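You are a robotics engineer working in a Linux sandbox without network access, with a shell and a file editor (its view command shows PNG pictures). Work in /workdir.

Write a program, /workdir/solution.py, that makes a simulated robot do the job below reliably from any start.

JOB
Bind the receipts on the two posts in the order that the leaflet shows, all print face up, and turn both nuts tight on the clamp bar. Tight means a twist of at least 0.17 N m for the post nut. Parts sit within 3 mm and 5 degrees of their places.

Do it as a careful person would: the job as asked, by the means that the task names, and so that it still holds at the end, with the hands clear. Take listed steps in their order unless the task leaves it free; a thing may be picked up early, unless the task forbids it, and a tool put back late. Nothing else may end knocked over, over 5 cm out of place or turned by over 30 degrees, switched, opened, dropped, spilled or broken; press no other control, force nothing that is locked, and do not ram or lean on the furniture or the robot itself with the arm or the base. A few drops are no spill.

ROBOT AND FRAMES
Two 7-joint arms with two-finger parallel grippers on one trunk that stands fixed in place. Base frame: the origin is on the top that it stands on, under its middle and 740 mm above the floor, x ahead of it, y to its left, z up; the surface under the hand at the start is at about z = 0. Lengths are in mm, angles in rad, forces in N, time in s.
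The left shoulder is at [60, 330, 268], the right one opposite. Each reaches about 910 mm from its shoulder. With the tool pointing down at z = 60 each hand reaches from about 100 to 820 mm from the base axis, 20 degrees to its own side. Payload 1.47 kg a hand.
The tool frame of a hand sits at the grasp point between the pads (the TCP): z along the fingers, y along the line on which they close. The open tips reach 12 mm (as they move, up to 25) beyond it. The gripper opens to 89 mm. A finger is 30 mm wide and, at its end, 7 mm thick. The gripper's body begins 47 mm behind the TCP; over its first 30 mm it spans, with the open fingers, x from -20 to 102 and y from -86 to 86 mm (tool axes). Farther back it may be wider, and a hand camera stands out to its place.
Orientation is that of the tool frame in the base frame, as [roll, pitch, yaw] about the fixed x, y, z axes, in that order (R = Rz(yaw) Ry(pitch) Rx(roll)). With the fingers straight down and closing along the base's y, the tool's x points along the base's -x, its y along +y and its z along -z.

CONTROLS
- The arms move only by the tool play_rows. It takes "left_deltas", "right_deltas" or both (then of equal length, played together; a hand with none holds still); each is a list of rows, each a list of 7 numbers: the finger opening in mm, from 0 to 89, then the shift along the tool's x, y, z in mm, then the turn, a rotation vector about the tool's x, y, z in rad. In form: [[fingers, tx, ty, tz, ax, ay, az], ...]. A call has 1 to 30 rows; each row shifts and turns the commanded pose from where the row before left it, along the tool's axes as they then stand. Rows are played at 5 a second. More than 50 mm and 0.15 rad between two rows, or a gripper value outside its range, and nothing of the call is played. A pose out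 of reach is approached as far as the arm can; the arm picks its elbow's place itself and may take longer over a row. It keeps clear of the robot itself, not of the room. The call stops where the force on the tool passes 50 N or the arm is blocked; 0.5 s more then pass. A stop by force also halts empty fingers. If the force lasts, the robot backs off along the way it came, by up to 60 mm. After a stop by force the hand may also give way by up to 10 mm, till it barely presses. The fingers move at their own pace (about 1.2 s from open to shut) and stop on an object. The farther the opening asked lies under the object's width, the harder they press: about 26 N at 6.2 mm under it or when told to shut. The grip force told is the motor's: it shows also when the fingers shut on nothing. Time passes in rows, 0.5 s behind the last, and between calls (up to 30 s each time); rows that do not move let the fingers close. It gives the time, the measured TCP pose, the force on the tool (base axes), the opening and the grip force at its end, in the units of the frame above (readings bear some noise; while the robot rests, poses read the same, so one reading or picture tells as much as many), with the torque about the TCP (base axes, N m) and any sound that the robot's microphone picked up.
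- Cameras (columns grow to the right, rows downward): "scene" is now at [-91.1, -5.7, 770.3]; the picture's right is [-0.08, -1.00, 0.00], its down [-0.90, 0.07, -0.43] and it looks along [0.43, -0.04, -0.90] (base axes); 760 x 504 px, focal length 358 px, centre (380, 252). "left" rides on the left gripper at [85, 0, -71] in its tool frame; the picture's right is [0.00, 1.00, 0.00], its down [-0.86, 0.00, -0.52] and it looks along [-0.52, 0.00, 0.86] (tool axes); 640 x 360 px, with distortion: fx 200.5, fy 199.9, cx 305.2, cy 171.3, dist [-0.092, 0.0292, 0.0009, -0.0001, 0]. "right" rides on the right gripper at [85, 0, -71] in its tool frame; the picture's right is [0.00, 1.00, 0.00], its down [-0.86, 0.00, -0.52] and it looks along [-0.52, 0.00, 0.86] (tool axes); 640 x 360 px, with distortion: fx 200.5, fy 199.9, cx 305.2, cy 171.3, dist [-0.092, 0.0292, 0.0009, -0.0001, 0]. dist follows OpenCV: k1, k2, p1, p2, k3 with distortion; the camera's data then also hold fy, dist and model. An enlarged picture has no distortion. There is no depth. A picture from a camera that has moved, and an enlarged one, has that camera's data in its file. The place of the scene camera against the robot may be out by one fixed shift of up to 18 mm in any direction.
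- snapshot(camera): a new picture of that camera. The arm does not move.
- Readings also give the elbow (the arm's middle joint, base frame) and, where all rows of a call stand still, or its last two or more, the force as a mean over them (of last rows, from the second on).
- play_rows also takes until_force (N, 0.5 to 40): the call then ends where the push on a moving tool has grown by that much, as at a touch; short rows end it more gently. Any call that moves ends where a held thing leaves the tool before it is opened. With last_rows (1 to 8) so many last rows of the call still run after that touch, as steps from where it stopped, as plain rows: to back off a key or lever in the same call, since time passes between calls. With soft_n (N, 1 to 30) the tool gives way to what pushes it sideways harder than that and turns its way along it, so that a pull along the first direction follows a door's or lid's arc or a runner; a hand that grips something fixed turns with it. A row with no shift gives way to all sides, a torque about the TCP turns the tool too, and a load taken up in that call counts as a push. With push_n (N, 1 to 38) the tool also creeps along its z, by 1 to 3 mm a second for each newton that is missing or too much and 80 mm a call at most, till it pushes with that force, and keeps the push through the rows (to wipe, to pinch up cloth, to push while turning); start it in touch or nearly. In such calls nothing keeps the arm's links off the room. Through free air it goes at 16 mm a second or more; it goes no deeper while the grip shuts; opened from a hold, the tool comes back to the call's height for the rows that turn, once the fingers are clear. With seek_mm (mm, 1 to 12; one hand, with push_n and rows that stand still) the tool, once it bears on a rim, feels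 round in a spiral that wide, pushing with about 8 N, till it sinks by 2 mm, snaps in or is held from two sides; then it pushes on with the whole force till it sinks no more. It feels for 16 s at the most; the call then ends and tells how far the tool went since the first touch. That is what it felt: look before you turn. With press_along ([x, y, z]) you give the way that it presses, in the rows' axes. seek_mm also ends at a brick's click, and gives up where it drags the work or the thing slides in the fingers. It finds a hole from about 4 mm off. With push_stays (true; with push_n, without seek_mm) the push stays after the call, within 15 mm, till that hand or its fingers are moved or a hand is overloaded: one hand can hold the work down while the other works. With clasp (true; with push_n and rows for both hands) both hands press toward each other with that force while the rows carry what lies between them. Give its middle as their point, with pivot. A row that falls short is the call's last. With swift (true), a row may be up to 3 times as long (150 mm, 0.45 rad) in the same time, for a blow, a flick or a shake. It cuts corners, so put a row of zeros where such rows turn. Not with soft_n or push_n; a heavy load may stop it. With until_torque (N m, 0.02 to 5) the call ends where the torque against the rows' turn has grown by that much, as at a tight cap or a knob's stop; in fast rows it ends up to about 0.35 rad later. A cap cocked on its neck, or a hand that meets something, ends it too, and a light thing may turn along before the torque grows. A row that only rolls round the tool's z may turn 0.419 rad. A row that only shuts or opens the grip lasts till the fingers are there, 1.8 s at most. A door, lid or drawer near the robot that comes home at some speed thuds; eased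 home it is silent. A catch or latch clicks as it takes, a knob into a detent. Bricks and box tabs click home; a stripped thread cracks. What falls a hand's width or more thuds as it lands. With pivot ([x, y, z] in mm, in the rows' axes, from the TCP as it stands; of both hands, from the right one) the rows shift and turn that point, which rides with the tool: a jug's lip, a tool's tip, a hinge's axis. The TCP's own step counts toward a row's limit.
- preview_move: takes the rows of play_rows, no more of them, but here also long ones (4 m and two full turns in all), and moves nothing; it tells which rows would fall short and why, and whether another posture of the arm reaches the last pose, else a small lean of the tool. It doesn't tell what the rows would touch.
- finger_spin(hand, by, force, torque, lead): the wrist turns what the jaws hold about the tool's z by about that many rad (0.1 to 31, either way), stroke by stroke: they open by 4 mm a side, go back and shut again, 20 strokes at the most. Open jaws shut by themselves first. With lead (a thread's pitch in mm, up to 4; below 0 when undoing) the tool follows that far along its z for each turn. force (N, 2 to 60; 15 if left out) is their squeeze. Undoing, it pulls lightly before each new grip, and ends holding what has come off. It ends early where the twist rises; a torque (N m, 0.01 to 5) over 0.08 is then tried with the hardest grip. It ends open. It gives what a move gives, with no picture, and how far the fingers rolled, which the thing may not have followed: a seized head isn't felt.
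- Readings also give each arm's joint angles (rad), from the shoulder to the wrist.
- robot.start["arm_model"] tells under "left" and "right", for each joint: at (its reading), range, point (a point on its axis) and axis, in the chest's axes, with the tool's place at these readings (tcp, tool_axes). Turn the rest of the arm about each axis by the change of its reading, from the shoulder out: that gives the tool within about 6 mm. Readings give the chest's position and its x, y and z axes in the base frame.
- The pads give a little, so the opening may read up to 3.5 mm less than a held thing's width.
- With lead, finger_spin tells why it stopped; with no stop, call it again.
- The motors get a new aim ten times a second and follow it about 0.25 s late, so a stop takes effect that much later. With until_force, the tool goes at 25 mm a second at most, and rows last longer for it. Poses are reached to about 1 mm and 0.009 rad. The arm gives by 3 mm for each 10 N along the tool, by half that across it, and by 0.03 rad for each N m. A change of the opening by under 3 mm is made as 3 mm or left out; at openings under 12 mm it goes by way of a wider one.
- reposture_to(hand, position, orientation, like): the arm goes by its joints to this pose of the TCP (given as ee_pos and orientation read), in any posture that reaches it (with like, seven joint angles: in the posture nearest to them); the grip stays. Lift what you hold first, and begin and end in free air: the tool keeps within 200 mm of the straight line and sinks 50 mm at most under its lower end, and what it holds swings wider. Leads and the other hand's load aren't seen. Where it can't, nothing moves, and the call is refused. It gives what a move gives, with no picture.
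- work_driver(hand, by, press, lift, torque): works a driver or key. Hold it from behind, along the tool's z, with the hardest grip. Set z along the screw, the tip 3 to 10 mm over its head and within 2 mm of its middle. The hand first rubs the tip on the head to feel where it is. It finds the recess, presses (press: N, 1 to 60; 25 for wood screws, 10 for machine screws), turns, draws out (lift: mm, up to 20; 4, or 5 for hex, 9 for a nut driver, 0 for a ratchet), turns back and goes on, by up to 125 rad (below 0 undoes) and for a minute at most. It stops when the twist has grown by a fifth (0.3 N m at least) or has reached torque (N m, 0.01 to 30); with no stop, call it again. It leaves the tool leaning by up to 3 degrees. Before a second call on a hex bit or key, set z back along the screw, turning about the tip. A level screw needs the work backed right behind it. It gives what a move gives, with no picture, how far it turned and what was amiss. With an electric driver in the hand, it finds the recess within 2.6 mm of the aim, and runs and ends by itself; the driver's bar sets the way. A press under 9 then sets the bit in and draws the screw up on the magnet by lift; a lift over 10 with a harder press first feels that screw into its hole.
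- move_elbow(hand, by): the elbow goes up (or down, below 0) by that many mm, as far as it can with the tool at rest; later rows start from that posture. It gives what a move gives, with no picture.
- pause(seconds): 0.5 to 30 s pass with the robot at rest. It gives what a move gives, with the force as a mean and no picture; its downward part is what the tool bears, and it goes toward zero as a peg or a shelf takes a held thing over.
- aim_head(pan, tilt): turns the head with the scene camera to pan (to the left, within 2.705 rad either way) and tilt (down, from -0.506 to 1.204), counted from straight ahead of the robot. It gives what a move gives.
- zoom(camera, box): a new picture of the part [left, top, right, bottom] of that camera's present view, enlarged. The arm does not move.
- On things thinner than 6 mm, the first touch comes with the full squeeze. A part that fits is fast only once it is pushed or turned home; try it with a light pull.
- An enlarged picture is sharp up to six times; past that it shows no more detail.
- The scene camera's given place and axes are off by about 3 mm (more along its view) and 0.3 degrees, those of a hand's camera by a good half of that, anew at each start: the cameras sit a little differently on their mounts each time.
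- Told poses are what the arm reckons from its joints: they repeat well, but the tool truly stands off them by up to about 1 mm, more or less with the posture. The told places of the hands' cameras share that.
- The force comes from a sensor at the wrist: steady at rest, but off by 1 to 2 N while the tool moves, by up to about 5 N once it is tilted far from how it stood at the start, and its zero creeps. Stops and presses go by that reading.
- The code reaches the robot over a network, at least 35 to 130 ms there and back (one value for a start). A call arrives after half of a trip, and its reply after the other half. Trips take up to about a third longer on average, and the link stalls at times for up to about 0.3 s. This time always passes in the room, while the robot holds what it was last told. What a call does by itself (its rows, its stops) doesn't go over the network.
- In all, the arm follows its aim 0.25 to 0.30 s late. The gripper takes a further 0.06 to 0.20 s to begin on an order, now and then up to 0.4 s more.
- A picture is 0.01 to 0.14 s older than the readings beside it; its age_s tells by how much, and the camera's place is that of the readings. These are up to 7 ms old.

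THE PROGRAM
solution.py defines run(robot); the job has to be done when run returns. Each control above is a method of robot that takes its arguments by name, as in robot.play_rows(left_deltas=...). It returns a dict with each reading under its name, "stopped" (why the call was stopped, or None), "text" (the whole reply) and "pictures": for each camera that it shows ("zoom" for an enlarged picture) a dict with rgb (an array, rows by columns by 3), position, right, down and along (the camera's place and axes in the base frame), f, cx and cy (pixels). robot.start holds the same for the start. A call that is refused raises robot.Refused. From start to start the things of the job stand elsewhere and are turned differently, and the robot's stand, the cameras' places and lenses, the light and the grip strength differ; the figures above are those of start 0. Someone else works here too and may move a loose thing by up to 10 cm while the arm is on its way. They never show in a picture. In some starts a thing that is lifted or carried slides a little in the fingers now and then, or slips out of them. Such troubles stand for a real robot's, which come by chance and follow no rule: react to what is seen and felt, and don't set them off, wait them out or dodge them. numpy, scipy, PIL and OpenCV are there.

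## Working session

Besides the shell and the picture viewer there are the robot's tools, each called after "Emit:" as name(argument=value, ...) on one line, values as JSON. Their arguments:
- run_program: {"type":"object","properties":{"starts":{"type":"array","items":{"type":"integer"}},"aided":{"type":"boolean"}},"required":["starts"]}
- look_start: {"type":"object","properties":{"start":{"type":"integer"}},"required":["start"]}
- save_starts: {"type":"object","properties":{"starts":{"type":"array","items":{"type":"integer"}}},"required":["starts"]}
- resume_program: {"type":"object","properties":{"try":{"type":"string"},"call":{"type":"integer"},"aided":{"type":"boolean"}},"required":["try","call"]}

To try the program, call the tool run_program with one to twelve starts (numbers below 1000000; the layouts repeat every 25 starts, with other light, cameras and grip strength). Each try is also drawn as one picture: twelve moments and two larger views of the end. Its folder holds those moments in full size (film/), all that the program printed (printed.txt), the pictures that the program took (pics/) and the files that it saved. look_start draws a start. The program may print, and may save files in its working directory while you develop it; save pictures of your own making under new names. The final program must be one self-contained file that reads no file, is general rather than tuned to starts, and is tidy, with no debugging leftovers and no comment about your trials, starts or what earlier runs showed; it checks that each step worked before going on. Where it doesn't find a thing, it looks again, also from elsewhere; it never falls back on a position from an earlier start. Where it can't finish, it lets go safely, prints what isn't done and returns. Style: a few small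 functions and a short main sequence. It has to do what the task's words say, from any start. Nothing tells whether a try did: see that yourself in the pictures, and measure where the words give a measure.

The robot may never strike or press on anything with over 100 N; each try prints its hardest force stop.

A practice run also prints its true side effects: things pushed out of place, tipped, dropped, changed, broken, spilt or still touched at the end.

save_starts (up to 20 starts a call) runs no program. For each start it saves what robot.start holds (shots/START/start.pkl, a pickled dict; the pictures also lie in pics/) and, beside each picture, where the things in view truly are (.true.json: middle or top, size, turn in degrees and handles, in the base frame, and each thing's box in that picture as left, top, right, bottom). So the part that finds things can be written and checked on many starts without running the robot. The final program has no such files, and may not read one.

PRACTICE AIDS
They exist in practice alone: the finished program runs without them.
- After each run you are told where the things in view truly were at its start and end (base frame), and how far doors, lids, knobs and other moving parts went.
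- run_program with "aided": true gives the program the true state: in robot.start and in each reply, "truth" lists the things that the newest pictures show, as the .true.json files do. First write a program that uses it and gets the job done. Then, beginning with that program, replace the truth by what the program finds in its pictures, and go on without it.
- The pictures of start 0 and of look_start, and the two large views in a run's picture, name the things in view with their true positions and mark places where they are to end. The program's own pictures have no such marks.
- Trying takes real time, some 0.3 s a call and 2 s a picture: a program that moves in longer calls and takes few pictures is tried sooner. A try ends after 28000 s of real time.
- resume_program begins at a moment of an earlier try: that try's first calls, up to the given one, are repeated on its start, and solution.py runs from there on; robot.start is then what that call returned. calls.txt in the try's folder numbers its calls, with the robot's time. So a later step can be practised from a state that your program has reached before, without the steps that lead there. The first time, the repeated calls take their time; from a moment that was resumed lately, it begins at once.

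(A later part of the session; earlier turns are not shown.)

Emit:
run_program(starts=[0,1,2,3,4,21,24])

```text
start 0: the program ran to its end; ended at 617 s after 807 calls; force stops 0; side effects: none; picture: runs/026_start0/film.png
truly, at the start (base frame, mm): binder back middle [305.0, -68.0, 44.0], turned 91.0 degrees; receipt wad middle [306.0, 291.0, 6.0], turned -82.0 degrees; tab divider middle [309.0, -259.0, 13.0], turned -88.0 degrees; receipt wad middle [133.0, 201.0, 6.0], turned -93.0 degrees; tab divider middle [479.0, -254.0, 13.0], turned -88.0 degrees; receipt wad middle [443.0, 196.0, 6.0], turned -85.0 degrees; tab divider middle [224.0, -261.0, 13.0], turned -88.0 degrees; receipt wad middle [140.0, -77.0, 6.0], turned -158.0 degrees; tab divider middle [394.0, -256.0, 13.0], turned -88.0 degrees; binder cover middle [449.0, -15.0, 11.0], turned -107.0 degrees; clamp bar middle [377.0, 24.0, 5.0], turned -91.0 degrees; post nut middle [40.0, -223.0, 8.0], turned 110.0 degrees; post nut middle [308.0, 115.0, 8.0], turned 137.0 degrees; divider rest middle [352.0, -250.0, 6.0], turned -88.0 degrees; leaflet middle [632.0, -50.0, 133.0], turned -92.0 degrees; cover rest middle [475.0, -40.0, 6.0], turned -90.0 degrees
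truly, at the end (base frame, mm): binder back middle [305.0, -68.0, 44.0], turned 91.0 degrees; receipt wad middle [305.0, -74.0, 15.0], turned 91.0 degrees; tab divider middle [306.0, -67.0, 22.0], turned 91.0 degrees; receipt wad middle [306.0, -74.0, 29.0], turned 91.0 degrees; tab divider middle [306.0, -67.0, 35.0], turned 91.0 degrees; receipt wad middle [306.0, -73.0, 42.0], turned 91.0 degrees; tab divider middle [305.0, -67.0, 49.0], turned 91.0 degrees; receipt wad middle [306.0, -74.0, 56.0], turned 91.0 degrees; tab divider middle [305.0, -67.0, 62.0], turned 91.0 degrees; binder cover middle [305.0, -73.0, 65.0], turned 92.0 degrees; clamp bar middle [289.0, -75.0, 71.0], turned -89.0 degrees; post nut middle [40.0, -223.0, 8.0], turned 110.0 degrees; post nut middle [308.0, 115.0, 8.0], turned 137.0 degrees; ribbon cassette middle [230.0, 480.0, 16.0], turned -90.0 degrees; thumb nut middle [230.0, 395.0, 8.0], turned -90.0 degrees; print head middle [305.0, 455.0, 6.0], turned -90.0 degrees
 #697 examine nut ['0.34 [94.4 -25.0 17.5 y-0.1 t0.0]', '0.34 [94.5 -25.0 17.2 y-0.1 t0.0]'] 172
 597 #698 examine nut ['0.23 [438.4 450.4 16.0 y-0.0 t0.0]', '0.23 [438.8 450.7 15.5 y-0.0 t0.0]'] 173
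 597 #706 spot [216.0 58.0 16.0 y0.0 t0.0] 77.84
 597 #706 spot [183.0 -83.0 16.0 y0.0 t0.0] 76.81
 597 #706 spot [219.0 130.0 16.0 y0.0 t0.0] 76.41
 597 #706 spot [156.0 97.0 16.0 y0.0 t0.0] 76.06
 597 #706 spot [417.0 82.0 16.0 y0.0 t0.0] 76.01
 597 #707 survey nut 175
 597 #708 examine nut ['0.80 [49.9 -227.0 16.0 y0.4 t0.0]', '0.80 [49.9 -227.0 16.0 y0.4 t0.0]'] 176
 597 #709 examine nut ['0.96 [314.8 104.8 16.0 y0.4 t0.0]', '0.96 [314.8 104.8 16.0 y0.4 t0.0]'] 177
 597 #710 examine nut ['0.29 [95.3 -24.5 16.0 y-0.1 t0.0]', '0.29 [95.0 -24.5 17.0 y-0.1 t0.0]'] 178
 597 #711 examine nut ['0.39 [95.2 -24.6 16.0 y-0.0 t0.0]', '0.36 [95.2 -24.6 16.1 y-0.0 t0.0]'] 179
Setback: no hand reaches the nut
 597 #747 survey cover 180
 597 #748 examine cover ['1.00 [318.3 -80.9 53.3 y91.3 t0.1]', '0.92 [318.4 -80.9 53.2 y91.2 t0.6]'] 181
 607 #751 examine cover ['0.93 [304.8 -72.9 65.7 y91.3 t0.8]', '0.89 [305.2 -72.9 65.0 y91.2 t0.1]'] 182
 607 #752 examine nut ['0.22 [302.4 -79.5 94.9 y91.2 t0.0]', '0.12 [305.1 -81.3 91.0 y91.2 t0.0]'] 183
 613 #755 survey nut 184
 613 #756 examine nut ['0.99 [314.8 104.8 16.0 y0.4 t0.0]', '0.99 [314.8 104.8 16.0 y0.4 t0.0]'] 185
 613 #757 examine nut ['0.85 [49.9 -226.9 16.0 y0.3 t0.0]', '0.85 [49.9 -226.9 16.0 y0.3 t0.0]'] 186
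 613 #758 examine nut ['0.35 [95.2 -24.6 16.0 y0.0 t0.0]', '0.33 [95.2 -24.6 16.1 y-0.0 t0.0]'] 187
 613 #759 examine nut ['0.33 [95.3 -24.4 16.0 y-0.1 t0.0]', '0.32 [95.0 -24.4 17.0 y-0.1 t0.0]'] 188
 613 #767 spot [216.0 61.0 16.0 y0.0 t0.0] 77.79
 613 #767 spot [183.0 -77.0 16.0 y0.0 t0.0] 76.90
 613 #767 spot [219.0 133.0 16.0 y0.0 t0.0] 76.34
 613 #767 spot [153.0 94.0 16.0 y0.0 t0.0] 76.05
 613 #767 spot [417.0 85.0 16.0 y0.0 t0.0] 75.97
 613 #768 survey nut 190
 613 #769 examine nut ['0.98 [314.8 104.8 16.0 y0.4 t0.0]', '0.98 [314.8 104.8 16.0 y0.4 t0.0]'] 191
 613 #770 examine nut ['0.83 [49.9 -227.0 16.0 y0.5 t0.0]', '0.83 [49.9 -227.0 16.0 y0.5 t0.0]'] 192
 613 #771 examine nut ['0.40 [95.3 -24.4 16.0 y-0.1 t0.0]', '0.40 [95.1 -24.4 17.0 y-0.1 t0.0]'] 193
 613 #772 examine nut ['0.33 [95.5 11.6 15.4 y0.0 t0.0]', '0.32 [95.4 11.9 16.0 y0.0 t0.0]'] 194
Setback: no hand reaches the nut
Not done: no hand reaches the nut. Still to do: nut, nut, the last tightening.
end: robot time 613, calls 807, cpu 49

start 1: the program crashed; ended at 845 s after 659 calls; force stops 0; side effects: none; picture: runs/026_start1/film.png
truly, at the start (base frame, mm): binder back middle [351.0, -122.0, 44.0], turned -85.0 degrees; receipt wad middle [388.0, 88.0, 6.0], turned -100.0 degrees; tab divider middle [279.0, -296.0, 13.0], turned -94.0 degrees; receipt wad middle [159.0, 152.0, 6.0], turned -178.0 degrees; tab divider middle [449.0, -306.0, 13.0], turned -94.0 degrees; receipt wad middle [484.0, 111.0, 6.0], turned -87.0 degrees; tab divider middle [194.0, -290.0, 13.0], turned -94.0 degrees; receipt wad middle [295.0, 155.0, 6.0], turned -100.0 degrees; tab divider middle [364.0, -301.0, 13.0], turned -94.0 degrees; binder cover middle [370.0, 40.0, 14.0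], turned -19.0 degrees; clamp bar middle [221.0, -28.0, 5.0], turned -37.0 degrees; post nut middle [198.0, 71.0, 8.0], turned 76.0 degrees; post nut middle [258.0, -115.0, 8.0], turned -63.0 degrees; cover rest middle [475.0, -90.0, 6.0], turned -90.0 degrees; leaflet middle [627.0, -107.0, 133.0], turned -90.0 degrees; divider rest middle [322.0, -291.0, 6.0], turned -94.0 degrees
truly, at the end (base frame, mm): binder back middle [350.0, -120.0, 44.0], turned -93.0 degrees; receipt wad middle [350.0, -113.0, 15.0], turned -92.0 degrees; tab divider middle [349.0, -120.0, 22.0], turned -93.0 degrees; receipt wad middle [349.0, -113.0, 28.0], turned -93.0 degrees; tab divider middle [349.0, -120.0, 35.0], turned -93.0 degrees; receipt wad middle [349.0, -113.0, 41.0], turned -93.0 degrees; tab divider middle [349.0, -120.0, 48.0], turned -93.0 degrees; receipt wad middle [349.0, -113.0, 55.0], turned -93.0 degrees; tab divider middle [349.0, -120.0, 62.0], turned -93.0 degrees; binder cover middle [350.0, -113.0, 64.0], turned -93.0 degrees; clamp bar middle [365.0, -114.0, 70.0], turned -93.0 degrees; post nut middle [363.0, -154.0, 82.0], turned 160.0 degrees; post nut middle [368.0, -74.0, 82.0], turned -43.0 degrees; divider rest middle [322.0, -291.0, 6.0], turned -94.0 degrees; cover rest middle [475.0, -90.0, 6.0], turned -90.0 degrees; leaflet middle [627.0, -107.0, 133.0], turned -90.0 degrees
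ned 38.47 0
 834 #646   turn [362.3 -154.4 106.3 y-146.6 t0.1] w 23.30 twist 0.17 wrist 1.28 turned 38.65 0
 835 #647   turn [362.4 -154.4 106.3 y-158.4 t0.1] w 23.30 twist 0.10 wrist 1.46 turned 38.84 0
 836 #648   turn [362.6 -154.4 106.3 y-169.7 t0.1] w 23.30 twist 0.10 wrist 1.64 turned 39.02 0
 837 #649   turn [362.6 -154.7 106.4 y179.3 t0.1] w 23.50 twist 0.27 wrist 1.82 turned 39.19 0
 843 #653 resync [-2.5 -0.7 3.6 y0.8 t0.3]
 843 #654 examine cover ['0.97 [350.9 -113.2 65.8 y-93.5 t0.2]', '0.96 [350.9 -113.2 65.7 y-93.5 t0.2]'] 134
 843 #655 examine nut ['0.86 [363.6 -154.4 90.9 y-92.8 t0.0]', '0.86 [363.6 -154.4 90.9 y-92.8 t0.0]'] 135
 843 #656 posts [1.] [350.6 -119.2 9.5 y-93.3 t0.0] 136
 843 #656 on posts nut [0.4 -0.6 -0.5 y0.5 t0.0]
 845 #659 examine cover ['0.97 [350.9 -113.0 65.7 y-93.4 t0.0]', '0.95 [350.8 -113.0 65.8 y-93.5 t0.2]'] 137
end: robot time 845, calls 659, cpu 40
Traceback (most recent call last):
  File "solution.py", line 1137, in run
    plain_run(Spy(robot))
    ~~~~~~~~~^^^^^^^^^^^^
  File "solution.py", line 1074, in run
    even_out(job)
    ~~~~~~~~^^^^^
  File "solution.py", line 1041, in even_out
    if insist(job, tighten_again, seat) < 1.2:
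       ~~~~~~^^^^^^^^^^^^^^^^^^^^^^^^^^
  File "solution.py", line 1055, in insist
    return step(job, *arguments)
  File "solution.py", line 1032, in tighten_again
    arm, _ = regrip(job, NUT, job.binder @ seat)
             ~~~~~~^^^^^^^^^^^^^^^^^^^^^^^^^^^^^
  File "solution.py", line 954, in regrip
    found = grasp_at(job, part, place, lambda arm, hold: [[hover(place @ hold)]] * (part != NUT or tilt_of(hold) < 0.1))
  File "solution.py", line 736, in grasp_at
    arm, grasp = choose(job, part, place, onward)
                 ~~~~~~^^^^^^^^^^^^^^^^^^^^^^^^^^
  File "solution.py", line 699, in choose
    above, paths = hover(place @ hold), onward(arm, hold)
                                        ~~~~~~^^^^^^^^^^^
  File "solution.py", line 954, in <lambda>
    found = grasp_at(job, part, place, lambda arm, hold: [[hover(place @ hold)]] * (part != NUT or tilt_of(hold) < 0.1))
                                                         ~~~~~~~~~~~~~~~~~~~~~~~~^~~~~~~~~~~~~~~~~~~~~~~~~~~~~~~~~~~~~~
TypeError: can't multiply sequence by non-int of type 'numpy.bool'

start 2: the program crashed; ended at 810 s after 624 calls; force stops 0; side effects: none; picture: runs/026_start2/film.png
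truly, at the start (base frame, mm): binder back middle [305.0, -153.0, 44.0], turned -82.0 degrees; receipt wad middle [364.0, 18.0, 6.0], turned -95.0 degrees; tab divider middle [273.0, -384.0, 13.0], turned -93.0 degrees; receipt wad middle [117.0, 149.0, 6.0], turned -175.0 degrees; tab divider middle [442.0, -393.0, 13.0], turned -93.0 degrees; receipt wad middle [458.0, 101.0, 6.0], turned -86.0 degrees; tab divider middle [188.0, -380.0, 13.0], turned -93.0 degrees; receipt wad middle [279.0, 28.0, 6.0], turned -98.0 degrees; tab divider middle [358.0, -388.0, 13.0], turned -93.0 degrees; binder cover middle [303.0, 16.0, 14.0], turned -82.0 degrees; clamp bar middle [93.0, -146.0, 5.0], turned -149.0 degrees; post nut middle [214.0, -111.0, 8.0], turned -170.0 degrees; post nut middle [171.0, 21.0, 8.0], turned -59.0 degrees; divider rest middle [316.0, -379.0, 6.0], turned -93.0 degrees; thumb nut middle [230.0, 235.0, 8.0], turned -90.0 degrees; cover rest middle [475.0, -140.0, 6.0], turned -90.0 degrees
truly, at the end (base frame, mm): binder back middle [305.0, -152.0, 44.0], turned -85.0 degrees; receipt wad middle [304.0, -146.0, 15.0], turned -85.0 degrees; tab divider middle [305.0, -153.0, 22.0], turned -85.0 degrees; receipt wad middle [305.0, -147.0, 28.0], turned -84.0 degrees; tab divider middle [305.0, -152.0, 35.0], turned -85.0 degrees; receipt wad middle [304.0, -145.0, 42.0], turned -85.0 degrees; tab divider middle [305.0, -154.0, 49.0], turned -85.0 degrees; receipt wad middle [304.0, -145.0, 55.0], turned -84.0 degrees; tab divider middle [305.0, -152.0, 62.0], turned -84.0 degrees; binder cover middle [304.0, -145.0, 64.0], turned -84.0 degrees; clamp bar middle [320.0, -144.0, 70.0], turned 95.0 degrees; post nut middle [316.0, -105.0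, 82.0], turned -106.0 degrees; post nut middle [171.0, 21.0, 8.0], turned -59.0 degrees; divider rest middle [316.0, -379.0, 6.0], turned -93.0 degrees; printer body middle [330.0, 520.0, 34.0], turned -90.0 degrees; cover rest middle [475.0, -140.0, 6.0], turned -90.0 degrees
23.40 twist 0.16 wrist -1.84 turned 39.24 0
 790 #606   turn [317.0 -105.4 106.5 y135.2 t0.3] w 24.10 twist 0.23 wrist -1.66 turned 39.42 0
 796 #610 resync [1.7 -1.6 3.4 y0.8 t0.3]
 796 #611 examine cover ['0.98 [304.8 -145.2 65.3 y-84.1 t0.0]', '0.98 [304.9 -145.2 65.3 y-84.2 t0.6]'] 125
 796 #612 examine nut ['0.94 [316.0 -104.5 90.9 y-83.2 t0.0]', '0.94 [316.0 -104.5 90.9 y-83.2 t0.0]'] 126
 796 #613 posts [0.98 0.15] [306.1 -152.0 8.7 y-84.4 t0.0] 127
Setback: the nut does not lie in its seat
 804 #618 survey cover 128
 804 #619 examine cover ['1.00 [308.0 -150.2 60.0 y-84.4 t0.9]', '0.96 [307.4 -150.0 61.3 y-84.1 t0.1]'] 129
 808 #622 examine cover ['0.98 [304.6 -145.5 65.5 y-84.2 t0.0]', '0.98 [304.7 -145.5 65.5 y-84.2 t0.9]'] 130
 808 #623 examine nut ['0.94 [315.8 -104.6 91.0 y-83.7 t0.0]', '0.94 [315.8 -104.6 91.0 y-83.7 t0.0]'] 131
 808 #624 posts [1.   0.52] [306.2 -151.8 7.6 y-84.4 t0.0] 132
 808 #624 on posts nut [0.0 -1.3 1.4 y0.7 t0.0]
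end: robot time 808, calls 624, cpu 40
Traceback (most recent call last):
  File "solution.py", line 1137, in run
    plain_run(Spy(robot))
    ~~~~~~~~~^^^^^^^^^^^^
  File "solution.py", line 1073, in run
    insist(job, bind, NUT, job.seat(NUT, post))
    ~~~~~~^^^^^^^^^^^^^^^^^^^^^^^^^^^^^^^^^^^^^
  File "solution.py", line 1055, in insist
    return step(job, *arguments)
  File "solution.py", line 972, in bind
    arm, hold = regrip(job, part, place)
                ~~~~~~^^^^^^^^^^^^^^^^^^
  File "solution.py", line 954, in regrip
    found = grasp_at(job, part, place, lambda arm, hold: [[hover(place @ hold)]] * (part != NUT or tilt_of(hold) < 0.1))
  File "solution.py", line 736, in grasp_at
    arm, grasp = choose(job, part, place, onward)
                 ~~~~~~^^^^^^^^^^^^^^^^^^^^^^^^^^
  File "solution.py", line 699, in choose
    above, paths = hover(place @ hold), onward(arm, hold)
                                        ~~~~~~^^^^^^^^^^^
  File "solution.py", line 954, in <lambda>
    found = grasp_at(job, part, place, lambda arm, hold: [[hover(place @ hold)]] * (part != NUT or tilt_of(hold) < 0.1))
                                                         ~~~~~~~~~~~~~~~~~~~~~~~~^~~~~~~~~~~~~~~~~~~~~~~~~~~~~~~~~~~~~~
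TypeError: can't multiply sequence by non-int of type 'numpy.bool'

start 3: the program ran to its end; ended at 596 s after 1179 calls; force stops 0; side effects: none; picture: runs/026_start3/film.png
truly, at the start (base frame, mm): binder back middle [69.0, -188.0, 44.0], turned 94.0 degrees; receipt wad middle [373.0, 245.0, 6.0], turned -61.0 degrees; tab divider middle [279.0, -286.0, 13.0], turned -77.0 degrees; receipt wad middle [78.0, 177.0, 6.0], turned -106.0 degrees; tab divider middle [444.0, -247.0, 13.0], turned -77.0 degrees; receipt wad middle [477.0, 160.0, 6.0], turned -89.0 degrees; tab divider middle [196.0, -305.0, 13.0], turned -77.0 degrees; receipt wad middle [272.0, 105.0, 6.0], turned -158.0 degrees; tab divider middle [362.0, -266.0, 13.0], turned -77.0 degrees; binder cover middle [275.0, -328.0, 15.0], turned 165.0 degrees; clamp bar middle [350.0, 2.0, 5.0], turned 4.0 degrees; post nut middle [262.0, -45.0, 8.0], turned 35.0 degrees; post nut middle [224.0, -127.0, 8.0], turned -94.0 degrees; leaflet middle [631.0, -23.0, 133.0], turned -89.0 degrees; cover rest middle [475.0, -40.0, 6.0], turned -90.0 degrees; divider rest middle [319.0, -269.0, 6.0], turned -77.0 degrees
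truly, at the end (base frame, mm): binder back middle [75.0, -185.0, 44.0], turned 94.0 degrees; receipt wad middle [76.0, -190.0, 15.0], turned 94.0 degrees; tab divider middle [336.0, -101.0, 1.0], turned 45.0 degrees; receipt wad middle [78.0, 177.0, 6.0], turned -106.0 degrees; tab divider middle [444.0, -247.0, 13.0], turned -77.0 degrees; receipt wad middle [477.0, 160.0, 6.0], turned -89.0 degrees; tab divider middle [196.0, -305.0, 13.0], turned -77.0 degrees; receipt wad middle [272.0, 105.0, 6.0], turned -158.0 degrees; tab divider middle [362.0, -266.0, 13.0], turned -77.0 degrees; binder cover middle [164.0, -34.0, 2.0], turned -90.0 degrees; clamp bar middle [350.0, 2.0, 5.0], turned 4.0 degrees; post nut middle [262.0, -45.0, 8.0], turned 35.0 degrees; post nut middle [224.0, -127.0, 8.0], turned -94.0 degrees; ribbon cassette middle [230.0, 480.0, 16.0], turned -90.0 degrees; print head middle [305.0, 455.0, 6.0], turned -90.0 degrees; printer body middle [330.0, 620.0, 34.0], turned -90.0 degrees
1 -7.2 y44.9 t1.1]'] 71
 497 #889 choose right [0.   0.   0.25]
 508 #891 examine red divider ['1.00 [338.9 -106.6 2.8 y45.1 t0.0]', '1.00 [338.8 -106.6 2.9 y45.1 t0.4]'] 72
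 514 #893   ! right [334.8 -109.5 24.0 y45.1 t14.4] w 65.20 F [0.2, 0.0, 1.1] stopped in row 3 (right hand): the force on the tool changed by as much as was asked; the  []
 516 #895 take red divider [335.0 -110.4 26.0 y45.1 t14.3] short -0.03 [-0.44  0.02 -0.29] width 54.50
 526 #910   ! right [257.5 214.9 26.2 y22.4 t14.4] w 54.70 F [-0.1, 0.0, 0.7] stopped in row 2 (right hand): the force on the tool changed by as much as was asked; the  []
 535 #915 survey red divider 73
 535 #916 examine red divider ['0.88 [262.9 209.4 -11.7 y22.9 t0.0]', '0.88 [262.9 209.4 -11.7 y22.9 t0.0]'] 74
Setback: no hand reaches the red divider
 535 #995 survey white wad 75
 535 #996 examine white wad ['1.00 [75.7 -197.8 7.6 y-85.9 t0.0]', '1.00 [75.7 -197.8 7.7 y-85.9 t0.2]'] 76
 546 #1000 examine red divider ['0.75 [75.2 -197.9 16.7 y93.9 t0.8]', '0.73 [75.8 -196.9 18.1 y93.9 t0.0]'] 77
 550 #1003 survey red divider 78
 550 #1004 examine red divider ['0.84 [262.9 209.4 -11.6 y22.9 t0.0]', '0.84 [262.9 209.4 -11.6 y22.9 t0.0]'] 79
 550 #1083 spot [330.0 -107.0 1.5 y45.0 t0.0] 60.01
 550 #1083 spot [384.0 295.0 1.5 y157.5 t0.0] 56.79
 550 #1083 spot [390.0 118.0 1.5 y90.0 t0.0] 46.33
 550 #1083 spot [390.0 193.0 1.5 y90.0 t0.0] 45.10
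 550 #1083 spot [144.0 112.0 1.5 y67.5 t0.0] 41.93
 550 #1084 survey red divider 81
 550 #1085 examine red divider ['0.81 [262.9 209.4 -11.6 y22.9 t0.0]', '0.81 [262.9 209.4 -11.6 y22.9 t0.0]'] 82
 550 #1087 choose left [0.   0.   0.25]
 561 #1089 examine red divider ['0.91 [263.3 216.5 1.8 y22.7 t0.0]', '0.91 [263.3 216.5 1.8 y22.7 t0.0]'] 83
 569 #1091   ! left [258.3 214.8 23.2 y22.5 t14.1] w 64.80 F [-0.5, -0.5, -0.2] stopped in row 3 (left hand): the force on the tool changed by as much as was asked; the c []
 571 #1093 take red divider [258.3 214.4 25.3 y22.7 t14.4] short -0.04 [-0.19 -0.31  0.07] width 54.70
 577 #1105 resync [-2.0 -0.4 0.7 y0.1 t0.1]
 591 #1112 survey red divider 84
 591 #1113 examine red divider ['0.94 [331.8 -112.9 -11.6 y45.1 t0.1]', '0.91 [331.8 -112.9 -11.6 y45.1 t0.1]'] 85
Setback: no hand reaches the red divider
Not done: no hand reaches the red divider. Still to do: red divider, yellow wad, green divider, pink wad, orange divider, blue wad, purple divider, cover, clamp bar, nut, nut, the last tightening.
end: robot time 591, calls 1179, cpu 36

start 4: the program ran to its end; ended at 852 s after 685 calls; force stops 0; side effects: none; picture: runs/026_start4/film.png
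truly, at the start (base frame, mm): binder back middle [307.0, -63.0, 44.0], turned -93.0 degrees; receipt wad middle [141.0, 9.0, 6.0], turned 94.0 degrees; tab divider middle [253.0, -237.0, 13.0], turned -87.0 degrees; receipt wad middle [196.0, 177.0, 6.0], turned -56.0 degrees; tab divider middle [423.0, -229.0, 13.0], turned -87.0 degrees; receipt wad middle [478.0, 101.0, 6.0], turned -87.0 degrees; tab divider middle [168.0, -241.0, 13.0], turned -87.0 degrees; receipt wad middle [311.0, 140.0, 6.0], turned -82.0 degrees; tab divider middle [338.0, -233.0, 13.0], turned -87.0 degrees; binder cover middle [403.0, 182.0, 9.0], turned 35.0 degrees; clamp bar middle [417.0, 98.0, 5.0], turned -89.0 degrees; post nut middle [208.0, -100.0, 8.0], turned 20.0 degrees; post nut middle [397.0, -82.0, 8.0], turned -35.0 degrees; divider rest middle [296.0, -228.0, 6.0], turned -87.0 degrees; leaflet middle [629.0, -40.0, 133.0], turned -90.0 degrees; cover rest middle [475.0, -40.0, 6.0], turned -90.0 degrees
truly, at the end (base frame, mm): binder back middle [305.0, -59.0, 44.0], turned -96.0 degrees; receipt wad middle [305.0, -52.0, 15.0], turned -96.0 degrees; tab divider middle [304.0, -59.0, 22.0], turned -96.0 degrees; receipt wad middle [305.0, -52.0, 29.0], turned -96.0 degrees; tab divider middle [304.0, -59.0, 35.0], turned -96.0 degrees; receipt wad middle [305.0, -52.0, 42.0], turned -97.0 degrees; tab divider middle [305.0, -58.0, 49.0], turned -97.0 degrees; receipt wad middle [305.0, -52.0, 56.0], turned -97.0 degrees; tab divider middle [304.0, -59.0, 63.0], turned -95.0 degrees; binder cover middle [295.0, -46.0, 65.0], turned -112.0 degrees; clamp bar middle [417.0, 98.0, 5.0], turned -89.0 degrees; post nut middle [208.0, -100.0, 8.0], turned 20.0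 degrees; post nut middle [397.0, -82.0, 8.0], turned -35.0 degrees; ribbon cassette middle [230.0, 480.0, 16.0], turned -90.0 degrees; thumb nut middle [230.0, 395.0, 8.0], turned -90.0 degrees; print head middle [305.0, 455.0, 6.0], turned -90.0 degrees
 survey purple divider 239
 809 #646 survey cover 240
 809 #647 examine cover ['0.90 [298.3 -42.2 64.1 y-111.9 t0.1]', '0.90 [297.9 -42.2 64.9 y-111.9 t0.7]'] 241
 815 #650 examine cover ['0.92 [296.1 -45.8 66.2 y-112.0 t0.0]', '0.92 [296.1 -45.8 66.2 y-112.0 t0.0]'] 242
 815 #651 examine cover ['0.93 [295.6 -45.4 66.3 y-111.8 t0.3]', '0.93 [295.6 -45.4 66.3 y-111.8 t0.3]'] 243
 815 #652 posts [0.1  0.32] [294.1 -51.2 9.1 y-110.0 t0.0] 244
 822 #655 survey cover 245
 822 #656 examine cover ['0.32 [311.9 -75.5 13.3 y68.1 t0.0]', '0.28 [319.0 -40.0 27.1 y-112.0 t0.0]'] 246
 822 #657 examine cover ['0.35 [312.2 -75.6 12.6 y68.1 t0.0]', '0.30 [319.7 -39.5 28.4 y-113.8 t6.5]'] 247
 822 #658 examine cover ['0.30 [316.5 -46.6 28.3 y-110.8 t0.0]', '0.24 [317.1 -47.1 27.3 y-112.6 t6.1]'] 248
 822 #659 examine cover ['0.35 [320.0 -39.4 27.8 y-113.8 t6.6]', '0.33 [310.8 -75.1 15.6 y68.0 t0.0]'] 249
 822 #660 survey cover 250
 822 #661 examine cover ['0.34 [311.9 -75.6 13.3 y68.1 t0.0]', '0.26 [319.6 -39.5 28.5 y-113.8 t6.6]'] 251
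 822 #662 examine cover ['0.35 [312.2 -75.6 12.7 y68.1 t0.0]', '0.35 [312.2 -75.6 12.7 y68.1 t0.0]'] 252
 822 #663 examine cover ['0.34 [317.0 -46.7 27.3 y-110.8 t0.0]', '0.27 [317.1 -47.0 27.4 y-112.6 t6.1]'] 253
 822 #664 examine cover ['0.34 [311.0 -75.1 15.2 y68.0 t0.0]', '0.32 [319.9 -39.5 27.9 y-113.6 t6.5]'] 254
 830 #666 survey cover 255
 832 #668 survey cover 256
 832 #669 examine cover ['0.17 [265.9 -21.3 19.3 y-111.9 t0.0]', '0.13 [273.7 -89.9 12.0 y-21.9 t0.0]'] 257
 832 #670 examine cover ['0.17 [268.7 -23.9 23.6 y-111.9 t0.0]', '0.14 [259.0 -55.6 24.2 y71.3 t0.0]'] 258
 832 #671 examine cover ['0.15 [274.0 -90.4 10.8 y-21.9 t1.3]', '0.12 [276.4 -90.6 15.3 y-22.0 t0.0]'] 259
 832 #672 examine cover ['0.19 [272.4 -26.2 24.9 y-111.9 t10.1]', '0.16 [278.4 -81.7 13.1 y154.9 t4.1]'] 260
 842 #676 survey cover 261
 842 #677 examine cover ['0.42 [277.1 -67.6 44.9 y-113.5 t10.1]', '0.23 [263.6 -75.8 25.0 y68.1 t7.1]'] 262
 842 #678 examine cover ['0.19 [259.5 -78.8 21.6 y-112.1 t0.0]', '0.19 [263.7 -76.0 25.0 y68.2 t7.1]'] 263
 842 #679 examine cover ['0.35 [281.0 -31.5 23.0 y65.9 t9.5]', '0.35 [281.2 -31.4 23.2 y65.9 t9.4]'] 264
 842 #680 examine cover ['0.40 [277.4 -67.4 45.1 y-113.4 t9.9]', '0.22 [266.4 -73.7 29.5 y67.6 t4.7]'] 265
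 847 #682 survey cover 266
Setback: the cover is not to be seen
Not done: the cover is not to be seen. Still to do: cover, clamp bar, nut, nut, the last tightening.
end: robot time 852, calls 685, cpu 105

start 21: the program ran to its end; ended at 1993 s after 1291 calls; force stops 0; side effects: none; picture: runs/026_start21/film.png
truly, at the start (base frame, mm): binder back middle [216.0, -320.0, 44.0], turned -68.0 degrees; receipt wad middle [344.0, -84.0, 6.0], turned -84.0 degrees; tab divider middle [169.0, -539.0, 13.0], turned -87.0 degrees; receipt wad middle [66.0, -198.0, 6.0], turned -178.0 degrees; tab divider middle [339.0, -531.0, 13.0], turned -87.0 degrees; receipt wad middle [434.0, -105.0, 6.0], turned -94.0 degrees; tab divider middle [84.0, -543.0, 13.0], turned -87.0 degrees; receipt wad middle [201.0, -54.0, 6.0], turned -74.0 degrees; tab divider middle [254.0, -535.0, 13.0], turned -87.0 degrees; binder cover middle [272.0, -569.0, 15.0], turned 155.0 degrees; clamp bar middle [326.0, -313.0, 5.0], turned -94.0 degrees; post nut middle [377.0, -385.0, 8.0], turned -38.0 degrees; post nut middle [254.0, -162.0, 8.0], turned 175.0 degrees; label carton middle [632.0, -5.0, 55.0], turned -92.0 degrees; index tab carton middle [548.0, 0.0, 20.0], turned -86.0 degrees; rubber band carton middle [482.0, 40.0, 13.0], turned -93.0 degrees
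truly, at the end (base frame, mm): binder back middle [220.0, -319.0, 44.0], turned -70.0 degrees; receipt wad middle [218.0, -313.0, 15.0], turned -70.0 degrees; tab divider middle [220.0, -320.0, 22.0], turned -70.0 degrees; receipt wad middle [217.0, -314.0, 29.0], turned -70.0 degrees; tab divider middle [220.0, -320.0, 35.0], turned -70.0 degrees; receipt wad middle [217.0, -313.0, 42.0], turned -70.0 degrees; tab divider middle [82.0, -545.0, 13.0], turned -88.0 degrees; receipt wad middle [201.0, -54.0, 6.0], turned -74.0 degrees; tab divider middle [254.0, -535.0, 13.0], turned -87.0 degrees; binder cover middle [327.0, 52.0, 2.0], turned 0.0 degrees; clamp bar middle [326.0, -313.0, 5.0], turned -94.0 degrees; post nut middle [377.0, -385.0, 8.0], turned -38.0 degrees; post nut middle [254.0, -162.0, 8.0], turned 175.0 degrees; platen roller middle [190.0, 540.0, 19.0], turned -90.0 degrees; divider rest middle [211.0, -530.0, 6.0], turned -87.0 degrees; roller rest middle [190.0, 540.0, 11.0], turned -90.0 degrees
 F [0.2, 0.2, 0.1]  ["right hand out of reach, approached as far as the arm can: row 1 (row 1: the arm would meet the robot's body; short by 4.0 mm and 0.0 rad)", 'stops so far: 1']
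1951 #1278 sink [0.87 0.73 0.81]
1951 #1278 lower: left 42.02
1952 #1279   ! right [226.3 -335.5 114.3 y-69.5 t0.2] w 54.80 F [0.2, 0.1, 0.3]  ["right hand out of reach, approached as far as the arm can: row 1 (row 1: the arm would meet the robot's body; short by 4.0 mm and 0.0 rad)", 'stops so far: 1']
1952 #1279 pushed: left 42.02
1964 #1280   ! right [226.1 -335.5 112.2 y-69.5 t0.2] w 54.80 F [0.5, 0.0, 0.1]  ["right hand out of reach, approached as far as the arm can: row 1, 2, 3 (row 1: the arm would meet the robot's body; short by 0.0 mm and 0.0 rad)", 'stops so far: 1']
1964 #1280 sought: left 39.92
1965 #1281   ! right [226.1 -335.5 112.2 y-69.5 t0.2] w 54.80 F [0.4, 0.0, 0.2]  ["right hand out of reach, approached as far as the arm can: row 1 (row 1: the arm would meet the robot's body; short by 4.0 mm and 0.0 rad)", 'stops so far: 1']
1965 #1281 pushed: left 39.92
1978 #1282   ! right [226.1 -335.7 112.0 y-69.5 t0.2] w 54.80 F [0.2, -0.3, 0.1]  ["right hand out of reach, approached as far as the arm can: row 1, 2, 3 (row 1: the arm would meet the robot's body; short by 0.0 mm and 0.0 rad)", 'stops so far: 1']
1978 #1282 sought: left 39.72
1979 #1283   ! right [225.9 -335.9 150.1 y-69.5 t0.1] w 54.80 F [0.0, 0.0, -0.4]  ['stops so far: 1']
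Setback: the orange divider does not go onto the posts
Not done: the orange divider does not go onto the posts. Still to do: orange divider, blue wad, purple divider, cover, clamp bar, nut, nut, the last tightening.
1981 #1284   ! right [81.8 -563.0 148.2 y-87.8 t0.4] w 54.80 F [0.4, -0.1, 0.1]  ['stops so far: 1']
1983 #1285   ! right [82.2 -562.2 62.8 y-87.8 t0.3] w 54.80 F [0.2, -0.1, 0.5]  ['stops so far: 1']
1985 #1286   ! right [83.3 -562.4 29.5 y-87.8 t0.4] w 54.80 F [0.5, -0.4, 0.4] stopped in row 2 (right hand): the force on the tool changed by as much as was asked; the  ['stops so far: 1']
1986 #1287   ! right [83.3 -562.3 29.4 y-87.8 t0.4] w 64.00 F [0.4, -0.4, 0.1]  ['stops so far: 1']
1988 #1288   ! right [83.4 -562.6 150.0 y-87.8 t0.4] w 64.00 F [0.3, -0.1, 0.0]  ['stops so far: 1']
1989 #1289   ! right [83.4 -562.7 150.0 y-87.8 t0.4] w 73.90 F [0.3, -0.1, 0.1]  ['stops so far: 1']
1992 #1290   ! right [199.2 -520.1 299.4 y0.1 t0.1] w 73.90 F [0.3, 0.0, 0.1]  ['stops so far: 1']
end: robot time 1993, calls 1291, cpu 92

start 24: the program crashed; ended at 1068 s after 891 calls; force stops 0; side effects: none; picture: runs/026_start24/film.png
truly, at the start (base frame, mm): binder back middle [334.0, -267.0, 44.0], turned 0.0 degrees; receipt wad middle [382.0, -25.0, 6.0], turned -93.0 degrees; tab divider middle [267.0, -475.0, 13.0], turned -93.0 degrees; receipt wad middle [227.0, -72.0, 6.0], turned -104.0 degrees; tab divider middle [437.0, -484.0, 13.0], turned -93.0 degrees; receipt wad middle [483.0, -85.0, 6.0], turned -95.0 degrees; tab divider middle [182.0, -471.0, 13.0], turned -93.0 degrees; receipt wad middle [96.0, -169.0, 6.0], turned 147.0 degrees; tab divider middle [352.0, -480.0, 13.0], turned -93.0 degrees; binder cover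 middle [376.0, -453.0, 15.0], turned -139.0 degrees; clamp bar middle [395.0, -372.0, 9.0], turned -176.0 degrees; post nut middle [317.0, -160.0, 8.0], turned 167.0 degrees; post nut middle [378.0, -150.0, 8.0], turned 33.0 degrees; divider rest middle [310.0, -470.0, 6.0], turned -93.0 degrees; rubber band carton middle [532.0, 90.0, 13.0], turned -93.0 degrees; index tab carton middle [598.0, 50.0, 20.0], turned -86.0 degrees
truly, at the end (base frame, mm): binder back middle [332.0, -259.0, 44.0], turned -18.0 degrees; receipt wad middle [327.0, -257.0, 15.0], turned -18.0 degrees; tab divider middle [333.0, -259.0, 21.0], turned -18.0 degrees; receipt wad middle [327.0, -257.0, 28.0], turned -18.0 degrees; tab divider middle [333.0, -259.0, 35.0], turned -18.0 degrees; receipt wad middle [326.0, -256.0, 42.0], turned -18.0 degrees; tab divider middle [332.0, -259.0, 48.0], turned -18.0 degrees; receipt wad middle [326.0, -257.0, 55.0], turned -18.0 degrees; tab divider middle [333.0, -259.0, 62.0], turned -18.0 degrees; binder cover middle [326.0, -258.0, 64.0], turned -18.0 degrees; clamp bar middle [331.0, -243.0, 70.0], turned 162.0 degrees; post nut middle [293.0, -230.0, 82.0], turned -76.0 degrees; post nut middle [369.0, -255.0, 82.0], turned 86.0 degrees; divider rest middle [310.0, -470.0, 6.0], turned -93.0 degrees; cover rest middle [475.0, -240.0, 6.0], turned -90.0 degrees; platen roller middle [239.0, 590.0, 19.0], turned -90.0 degrees
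d 42.66 1
1049 #874   turn [366.3 -251.9 103.6 y129.1 t0.3] w 24.50 twist -0.04 wrist -1.91 turned 42.84 2
1056 #879   turn [368.1 -252.7 107.4 y162.5 t0.1] w 23.60 twist 0.09 wrist -2.46 turned 43.02 0
1057 #880   turn [368.4 -252.2 107.4 y151.4 t0.0] w 23.60 twist 0.13 wrist -2.28 turned 43.21 0
1058 #881   turn [367.8 -251.9 106.0 y140.1 t0.1] w 24.80 twist 0.23 wrist -2.09 turned 43.39 0
1065 #885 resync [-3.1 -0.8 4.3 y0.4 t0.2]
1065 #886 examine cover ['0.94 [325.1 -256.9 65.5 y-18.0 t0.1]', '0.92 [325.2 -257.2 66.1 y-18.2 t0.6]'] 194
1065 #887 examine nut ['0.88 [368.5 -255.1 90.9 y-17.5 t0.0]', '0.88 [368.5 -254.8 90.7 y-18.0 t0.0]'] 195
1065 #888 posts [1.] [331.2 -258.5 8.9 y-18.0 t0.0] 196
1065 #888 on posts nut [0.4 -0.7 0.1 y0.4 t0.0]
1068 #891 examine cover ['0.96 [325.3 -257.0 65.4 y-18.0 t0.0]', '0.96 [325.3 -256.9 65.4 y-18.0 t0.0]'] 197
end: robot time 1068, calls 891, cpu 56
Traceback (most recent call last):
  File "solution.py", line 1137, in run
    plain_run(Spy(robot))
    ~~~~~~~~~^^^^^^^^^^^^
  File "solution.py", line 1074, in run
    even_out(job)
    ~~~~~~~~^^^^^
  File "solution.py", line 1041, in even_out
    if insist(job, tighten_again, seat) < 1.2:
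       ~~~~~~^^^^^^^^^^^^^^^^^^^^^^^^^^
  File "solution.py", line 1055, in insist
    return step(job, *arguments)
  File "solution.py", line 1032, in tighten_again
    arm, _ = regrip(job, NUT, job.binder @ seat)
             ~~~~~~^^^^^^^^^^^^^^^^^^^^^^^^^^^^^
  File "solution.py", line 954, in regrip
    found = grasp_at(job, part, place, lambda arm, hold: [[hover(place @ hold)]] * (part != NUT or tilt_of(hold) < 0.1))
  File "solution.py", line 736, in grasp_at
    arm, grasp = choose(job, part, place, onward)
                 ~~~~~~^^^^^^^^^^^^^^^^^^^^^^^^^^
  File "solution.py", line 699, in choose
    above, paths = hover(place @ hold), onward(arm, hold)
                                        ~~~~~~^^^^^^^^^^^
  File "solution.py", line 954, in <lambda>
    found = grasp_at(job, part, place, lambda arm, hold: [[hover(place @ hold)]] * (part != NUT or tilt_of(hold) < 0.1))
                                                         ~~~~~~~~~~~~~~~~~~~~~~~~^~~~~~~~~~~~~~~~~~~~~~~~~~~~~~~~~~~~~~
TypeError: can't multiply sequence by non-int of type 'numpy.bool'
```

```bash
cd /workdir && python dev/s.py '026_*'
```

```text
026_start0 |cov |whi L59 P1 |red [!#129 reach] |yel(MISS#129 s34.5 w65) <lean0.25l> |yel |gre L29 P-0 |pin |ora L33 P33 S-3 |blu |pur L2 P2 |cov L4 P1 |cla L4 P1 
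   Setback: no hand reaches the nut  (after #467)
   Setback: no hand reaches the nut  (after #528)
   Setback: no hand reaches the nut  (after #589)
   Setback: no hand reaches the nut  (after #650)
   Setback: no hand reaches the nut  (after #711)
   Setback: no hand reaches the nut  (after #772)
   Not done: no hand reaches the nut. Still to do: nut, nut, the last tightening.
   end: robot time 613, calls 807, cpu 49
026_start1 |cov |whi |red L62 P61 S42 P-0 |yel |gre |pin L34 P33 S0 <lean0.25l> |ora |blu L38 P18 S-1 |pur L20 P21 S-2 |cov L5 P5 S-1 |cla L22 P21 S1 |nut T41.3/0.26 |nut T39.2/0.27 
   end: robot time 845, calls 659, cpu 40
   Traceback (most recent call last):
     File "solution.py", line 1137, in run
       plain_run(Spy(robot))
       ~~~~~~~~~^^^^^^^^^^^^
     File "solution.py", line 1074, in run
       even_out(job)
       ~~~~~~~~^^^^^
     File "solution.py", line 1041, in even_out
       if insist(job, tighten_again, seat) < 1.2:
          ~~~~~~^^^^^^^^^^^^^^^^^^^^^^^^^^
     File "solution.py", line 1055, in insist
       return step(job, *arguments)
     File "solution.py", line 1032, in tighten_again
       arm, _ = regrip(job, NUT, job.binder @ seat)
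                ~~~~~~^^^^^^^^^^^^^^^^^^^^^^^^^^^^^
     File "solution.py", line 954, in regrip
       found = grasp_at(job, part, place, lambda arm, hold: [[hover(place @ hold)]] * (part != NUT or tilt_of(hold) < 0.1))
     File "solution.py", line 736, in grasp_at
       arm, grasp = choose(job, part, place, onward)
                    ~~~~~~^^^^^^^^^^^^^^^^^^^^^^^^^^
     File "solution.py", line 699, in choose
       above, paths = hover(place @ hold), onward(arm, hold)
                                           ~~~~~~^^^^^^^^^^^
     File "solution.py", line 954, in <lambda>
       found = grasp_at(job, part, place, lambda arm, hold: [[hover(place @ hold)]] * (part != NUT or tilt_of(hold) < 0.1))
                                                            ~~~~~~~~~~~~~~~~~~~~~~~~^~~~~~~~~~~~~~~~~~~~~~~~~~~~~~~~~~~~~~
   TypeError: can't multiply sequence by non-int of type 'numpy.bool'
026_start2 [!#5 reach] |cov |whi |red L60 P60 S-4 |yel(MISS#124 s-0.1 w48) [!#133 reach] |yel(MISS#133 s44.2 w65) [!#139 reach] <lean0.45l> |yel |gre |pin <lean0.25r> |ora |blu L21 P15 S-0 |pur L2 P2 S-2 |cov L22 P22 S14 P14 S-4 |cla L4 P3 S0 |nut L6 P6 S-3 T39.4/0.23 
   Setback: the nut does not lie in its seat  (after #613)
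   end: robot time 808, calls 624, cpu 40
   Traceback (most recent call last):
     File "solution.py", line 1137, in run
       plain_run(Spy(robot))
       ~~~~~~~~~^^^^^^^^^^^^
     File "solution.py", line 1073, in run
       insist(job, bind, NUT, job.seat(NUT, post))
       ~~~~~~^^^^^^^^^^^^^^^^^^^^^^^^^^^^^^^^^^^^^
     File "solution.py", line 1055, in insist
       return step(job, *arguments)
     File "solution.py", line 972, in bind
       arm, hold = regrip(job, part, place)
                   ~~~~~~^^^^^^^^^^^^^^^^^^
     File "solution.py", line 954, in regrip
       found = grasp_at(job, part, place, lambda arm, hold: [[hover(place @ hold)]] * (part != NUT or tilt_of(hold) < 0.1))
     File "solution.py", line 736, in grasp_at
       arm, grasp = choose(job, part, place, onward)
                    ~~~~~~^^^^^^^^^^^^^^^^^^^^^^^^^^
     File "solution.py", line 699, in choose
       above, paths = hover(place @ hold), onward(arm, hold)
                                           ~~~~~~^^^^^^^^^^^
     File "solution.py", line 954, in <lambda>
       found = grasp_at(job, part, place, lambda arm, hold: [[hover(place @ hold)]] * (part != NUT or tilt_of(hold) < 0.1))
                                                            ~~~~~~~~~~~~~~~~~~~~~~~~^~~~~~~~~~~~~~~~~~~~~~~~~~~~~~~~~~~~~~
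   TypeError: can't multiply sequence by non-int of type 'numpy.bool'
026_start3 |cov <lean0.65l> |whi L60 P50 S39 P39 S0 [!#145 reach] |red 
   Setback: no hand reaches the red divider  (after #230)
   |red(MISS#406 s-0.1 w48) |red(MISS#416 s0.5 w48) |red(MISS#428 s-0.1 w48) |red(MISS#440 s-0.3 w45) |red(MISS#450 s-0.3 w48) 
   Setback: the red divider could not be gripped  (after #450)
   |red(MISS#558 s0.1 w48) |red(MISS#570 s0.2 w48) |red(MISS#580 s0.2 w48) |red(MISS#592 s-0.2 w48) |red(MISS#602 s-0.2 w48) 
   Setback: the red divider could not be gripped  (after #602)
   |red(MISS#710 s-0.2 w48) <lean0.25l> |red 
   Setback: no hand reaches the red divider  (after #742)
   <lean0.25r> |red 
   Setback: no hand reaches the red divider  (after #916)
   <lean0.25l> |red 
   Setback: no hand reaches the red divider  (after #1113)
   Not done: no hand reaches the red divider. Still to do: red divider, yellow wad, green divider, pink wad, orange divider, blue wad, purple divider, co
   end: robot time 591, calls 1179, cpu 36
026_start4 |cov |whi |red L42 P41 S-2 |yel L47 P46 S-2 |gre L29 P29 S-3 |pin 
   Setback: the pink wad is not in the hand as it should be  (after #212)
   |pin <lean0.25r> |ora L15 P14 S-4 |blu L38 P18 S-1 |pur |cov 
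   Setback: the cover is not in the hand as it should be  (after #408)
   Setback: the cover is not to be seen  (after #463)
   Setback: the cover is not to be seen  (after #520)
   Setback: the cover is not to be seen  (after #574)
   Setback: the cover is not to be seen  (after #628)
   Setback: the cover is not to be seen  (after #682)
   Not done: the cover is not to be seen. Still to do: cover, clamp bar, nut, nut, the last tightening.
   end: robot time 852, calls 685, cpu 105
026_start21 |cov(MISS#34 s-0.6 w51) |cov |whi L60 P60 S5 P5 S5 <lean0.25r> |red <lean0.65l> |yel |gre [!#318 reach] L56 [!#319 reach] P56 [!#320 reach] S56 [!#321 reach] P56 [!#322 reach] S56 [!#333 reach] L56 [!#334 reach] P56 [!#335 reach] S54 [!#336 reach] P54 [!#337 reach] S56 
   Setback: the right hand cannot get there with what it holds  (after #337)
   <lean0.25r> |gre |pin L33 P33 S0 |ora [!#503 reach] L45 [!#504 reach] P45 [!#505 reach] S44 [!#506 reach] P44 [!#507 reach] S44 [!#518 reach] L45 [!#519 reach] P45 [!#520 reach] S43 [!#521 reach] P43 [!#522 reach] S43 [!#533 reach] L45 [!#534 reach] P45 [!#535 reach] S43 [!#536 reach] P43 [!#537 reach] S43 [!#548 reach] L45 [!#549 reach] P45 [!#550 reach] S42 [!#551 reach] P42 [!#552 reach] S42 [!#563 reach] L43 [!#564 reach] P43 [!#565 reach] S43 [!#566 reach] P43 [!#567 reach] S43 [!#578 reach] L42 [!#579 reach] P43 [!#580 reach] S41 [!#581 reach] P41 [!#582 reach] S40 
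   Setback: the orange divider does not go onto the posts  (after #582)
   |ora [!#640 reach] L39 [!#641 reach] P39 [!#642 reach] S39 [!#643 reach] P39 [!#644 reach] S39 [!#655 reach] L41 [!#656 reach] P41 [!#657 reach] S40 [!#658 reach] P40 [!#659 reach] S40 [!#670 reach] L43 [!#671 reach] P43 [!#672 reach] S41 [!#673 reach] P41 [!#674 reach] S40 [!#685 reach] L44 [!#686 reach] P44 [!#687 reach] S39 [!#688 reach] P42 [!#689 STOP] S58 [!#701 reach] L39 [!#702 reach] P39 [!#703 reach] S39 [!#704 reach] P39 [!#705 reach] S39 [!#717 reach] L38 [!#718 reach] P38 [!#719 reach] S37 [!#720 reach] P37 [!#721 reach] S37 
   Setback: the orange divider does not go onto the posts  (after #722)
   |ora [!#779 reach] L41 [!#780 reach] P41 [!#781 reach] S40 [!#782 reach] P40 [!#783 reach] S40 [!#794 reach] L43 [!#795 reach] P43 [!#796 reach] S40 [!#797 reach] P40 [!#798 reach] S40 [!#809 reach] L43 [!#810 reach] P43 [!#811 reach] S42 [!#812 reach] P42 [!#813 reach] S42 [!#824 reach] L42 [!#825 reach] P42 [!#826 reach] S40 [!#827 reach] P40 [!#828 reach] S40 [!#840 reach] L41 [!#841 reach] P41 [!#842 reach] S41 [!#843 reach] P41 [!#844 reach] S41 [!#856 reach] L38 [!#857 reach] P38 [!#858 reach] S38 [!#859 reach] P38 [!#860 reach] S38 
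   Setback: the orange divider does not go onto the posts  (after #861)
   |ora [!#918 reach] L39 [!#919 reach] P39 [!#920 reach] S38 [!#921 reach] P38 [!#922 reach] S38 [!#933 reach] L43 [!#934 reach] P43 [!#935 reach] S41 [!#936 reach] P41 [!#937 reach] S41 [!#949 reach] L38 [!#950 reach] P38 [!#951 reach] S37 [!#952 reach] P37 [!#953 reach] S37 [!#965 reach] L42 [!#966 reach] P42 [!#967 reach] S39 [!#968 reach] P39 [!#969 reach] S39 [!#981 reach] L41 [!#982 reach] P41 [!#983 reach] S41 [!#984 reach] P41 [!#985 reach] S41 [!#997 reach] L40 [!#998 reach] P40 [!#999 reach] S39 [!#1000 reach] P39 [!#1001 reach] S39 
   Setback: the orange divider does not go onto the posts  (after #1002)
   |ora [!#1059 reach] L40 [!#1060 reach] P40 [!#1061 reach] S39 [!#1062 reach] P39 [!#1063 reach] S39 [!#1075 reach] L42 [!#1076 reach] P42 [!#1077 reach] S40 [!#1078 reach] P40 [!#1079 reach] S40 [!#1091 reach] L40 [!#1092 reach] P40 [!#1093 reach] S39 [!#1094 reach] P39 [!#1095 reach] S39 [!#1107 reach] L40 [!#1108 reach] P40 [!#1109 reach] S38 [!#1110 reach] P38 [!#1111 reach] S37 [!#1123 reach] L39 [!#1124 reach] P39 [!#1125 reach] S37 [!#1126 reach] P37 [!#1127 reach] S37 [!#1139 reach] L41 [!#1140 reach] P41 [!#1141 reach] S40 [!#1142 reach] P40 [!#1143 reach] S40 
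   Setback: the orange divider does not go onto the posts  (after #1144)
   |ora [!#1201 reach] L40 [!#1202 reach] P40 [!#1203 reach] S39 [!#1204 reach] P39 [!#1205 reach] S39 [!#1216 reach] L43 [!#1217 reach] P43 [!#1218 reach] S41 [!#1219 reach] P41 [!#1220 reach] S41 [!#1231 reach] L41 [!#1232 reach] P41 [!#1233 reach] S39 [!#1234 reach] P39 [!#1235 reach] S39 [!#1246 reach] L42 [!#1247 reach] P42 [!#1248 reach] S40 [!#1249 reach] P40 [!#1250 reach] S40 [!#1262 reach] L40 [!#1263 reach] P40 [!#1264 reach] S38 [!#1265 reach] P38 [!#1266 reach] S38 [!#1278 reach] L42 [!#1279 reach] P42 [!#1280 reach] S40 [!#1281 reach] P40 [!#1282 reach] S40 
   Setback: the orange divider does not go onto the posts  (after #1283)
   Not done: the orange divider does not go onto the posts. Still to do: orange divider, blue wad, purple divider, cover, clamp bar, nut, nut, the last t
   end: robot time 1993, calls 1291, cpu 92
026_start24 |cov |whi |red |yel L45 P-0 |gre |pin L31 P-0 
   Setback: the orange divider is not to be seen  (after #243)
   Setback: the orange divider is not to be seen  (after #265)
   |ora <lean0.25r> |blu 
   Setback: the blue wad slipped out  (after #343)
   [!#366 reach] |blu(MISS#366 s83.4 w65) <lean0.25r> |blu |pur L14 |cov L3 P0 |cla(MISS#544 s-0.3 w9) |cla |nut L7 P0 T36.7/0.31 |nut T43.4/0.23 
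   end: robot time 1068, calls 891, cpu 56
   Traceback (most recent call last):
     File "solution.py", line 1137, in run
       plain_run(Spy(robot))
       ~~~~~~~~~^^^^^^^^^^^^
     File "solution.py", line 1074, in run
       even_out(job)
       ~~~~~~~~^^^^^
     File "solution.py", line 1041, in even_out
       if insist(job, tighten_again, seat) < 1.2:
          ~~~~~~^^^^^^^^^^^^^^^^^^^^^^^^^^
     File "solution.py", line 1055, in insist
       return step(job, *arguments)
     File "solution.py", line 1032, in tighten_again
       arm, _ = regrip(job, NUT, job.binder @ seat)
                ~~~~~~^^^^^^^^^^^^^^^^^^^^^^^^^^^^^
     File "solution.py", line 954, in regrip
       found = grasp_at(job, part, place, lambda arm, hold: [[hover(place @ hold)]] * (part != NUT or tilt_of(hold) < 0.1))
     File "solution.py", line 736, in grasp_at
       arm, grasp = choose(job, part, place, onward)
                    ~~~~~~^^^^^^^^^^^^^^^^^^^^^^^^^^
     File "solution.py", line 699, in choose
       above, paths = hover(place @ hold), onward(arm, hold)
                                           ~~~~~~^^^^^^^^^^^
     File "solution.py", line 954, in <lambda>
       found = grasp_at(job, part, place, lambda arm, hold: [[hover(place @ hold)]] * (part != NUT or tilt_of(hold) < 0.1))
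                                                            ~~~~~~~~~~~~~~~~~~~~~~~~^~~~~~~~~~~~~~~~~~~~~~~~~~~~~~~~~~~~~~
   TypeError: can't multiply sequence by non-int of type 'numpy.bool'
```

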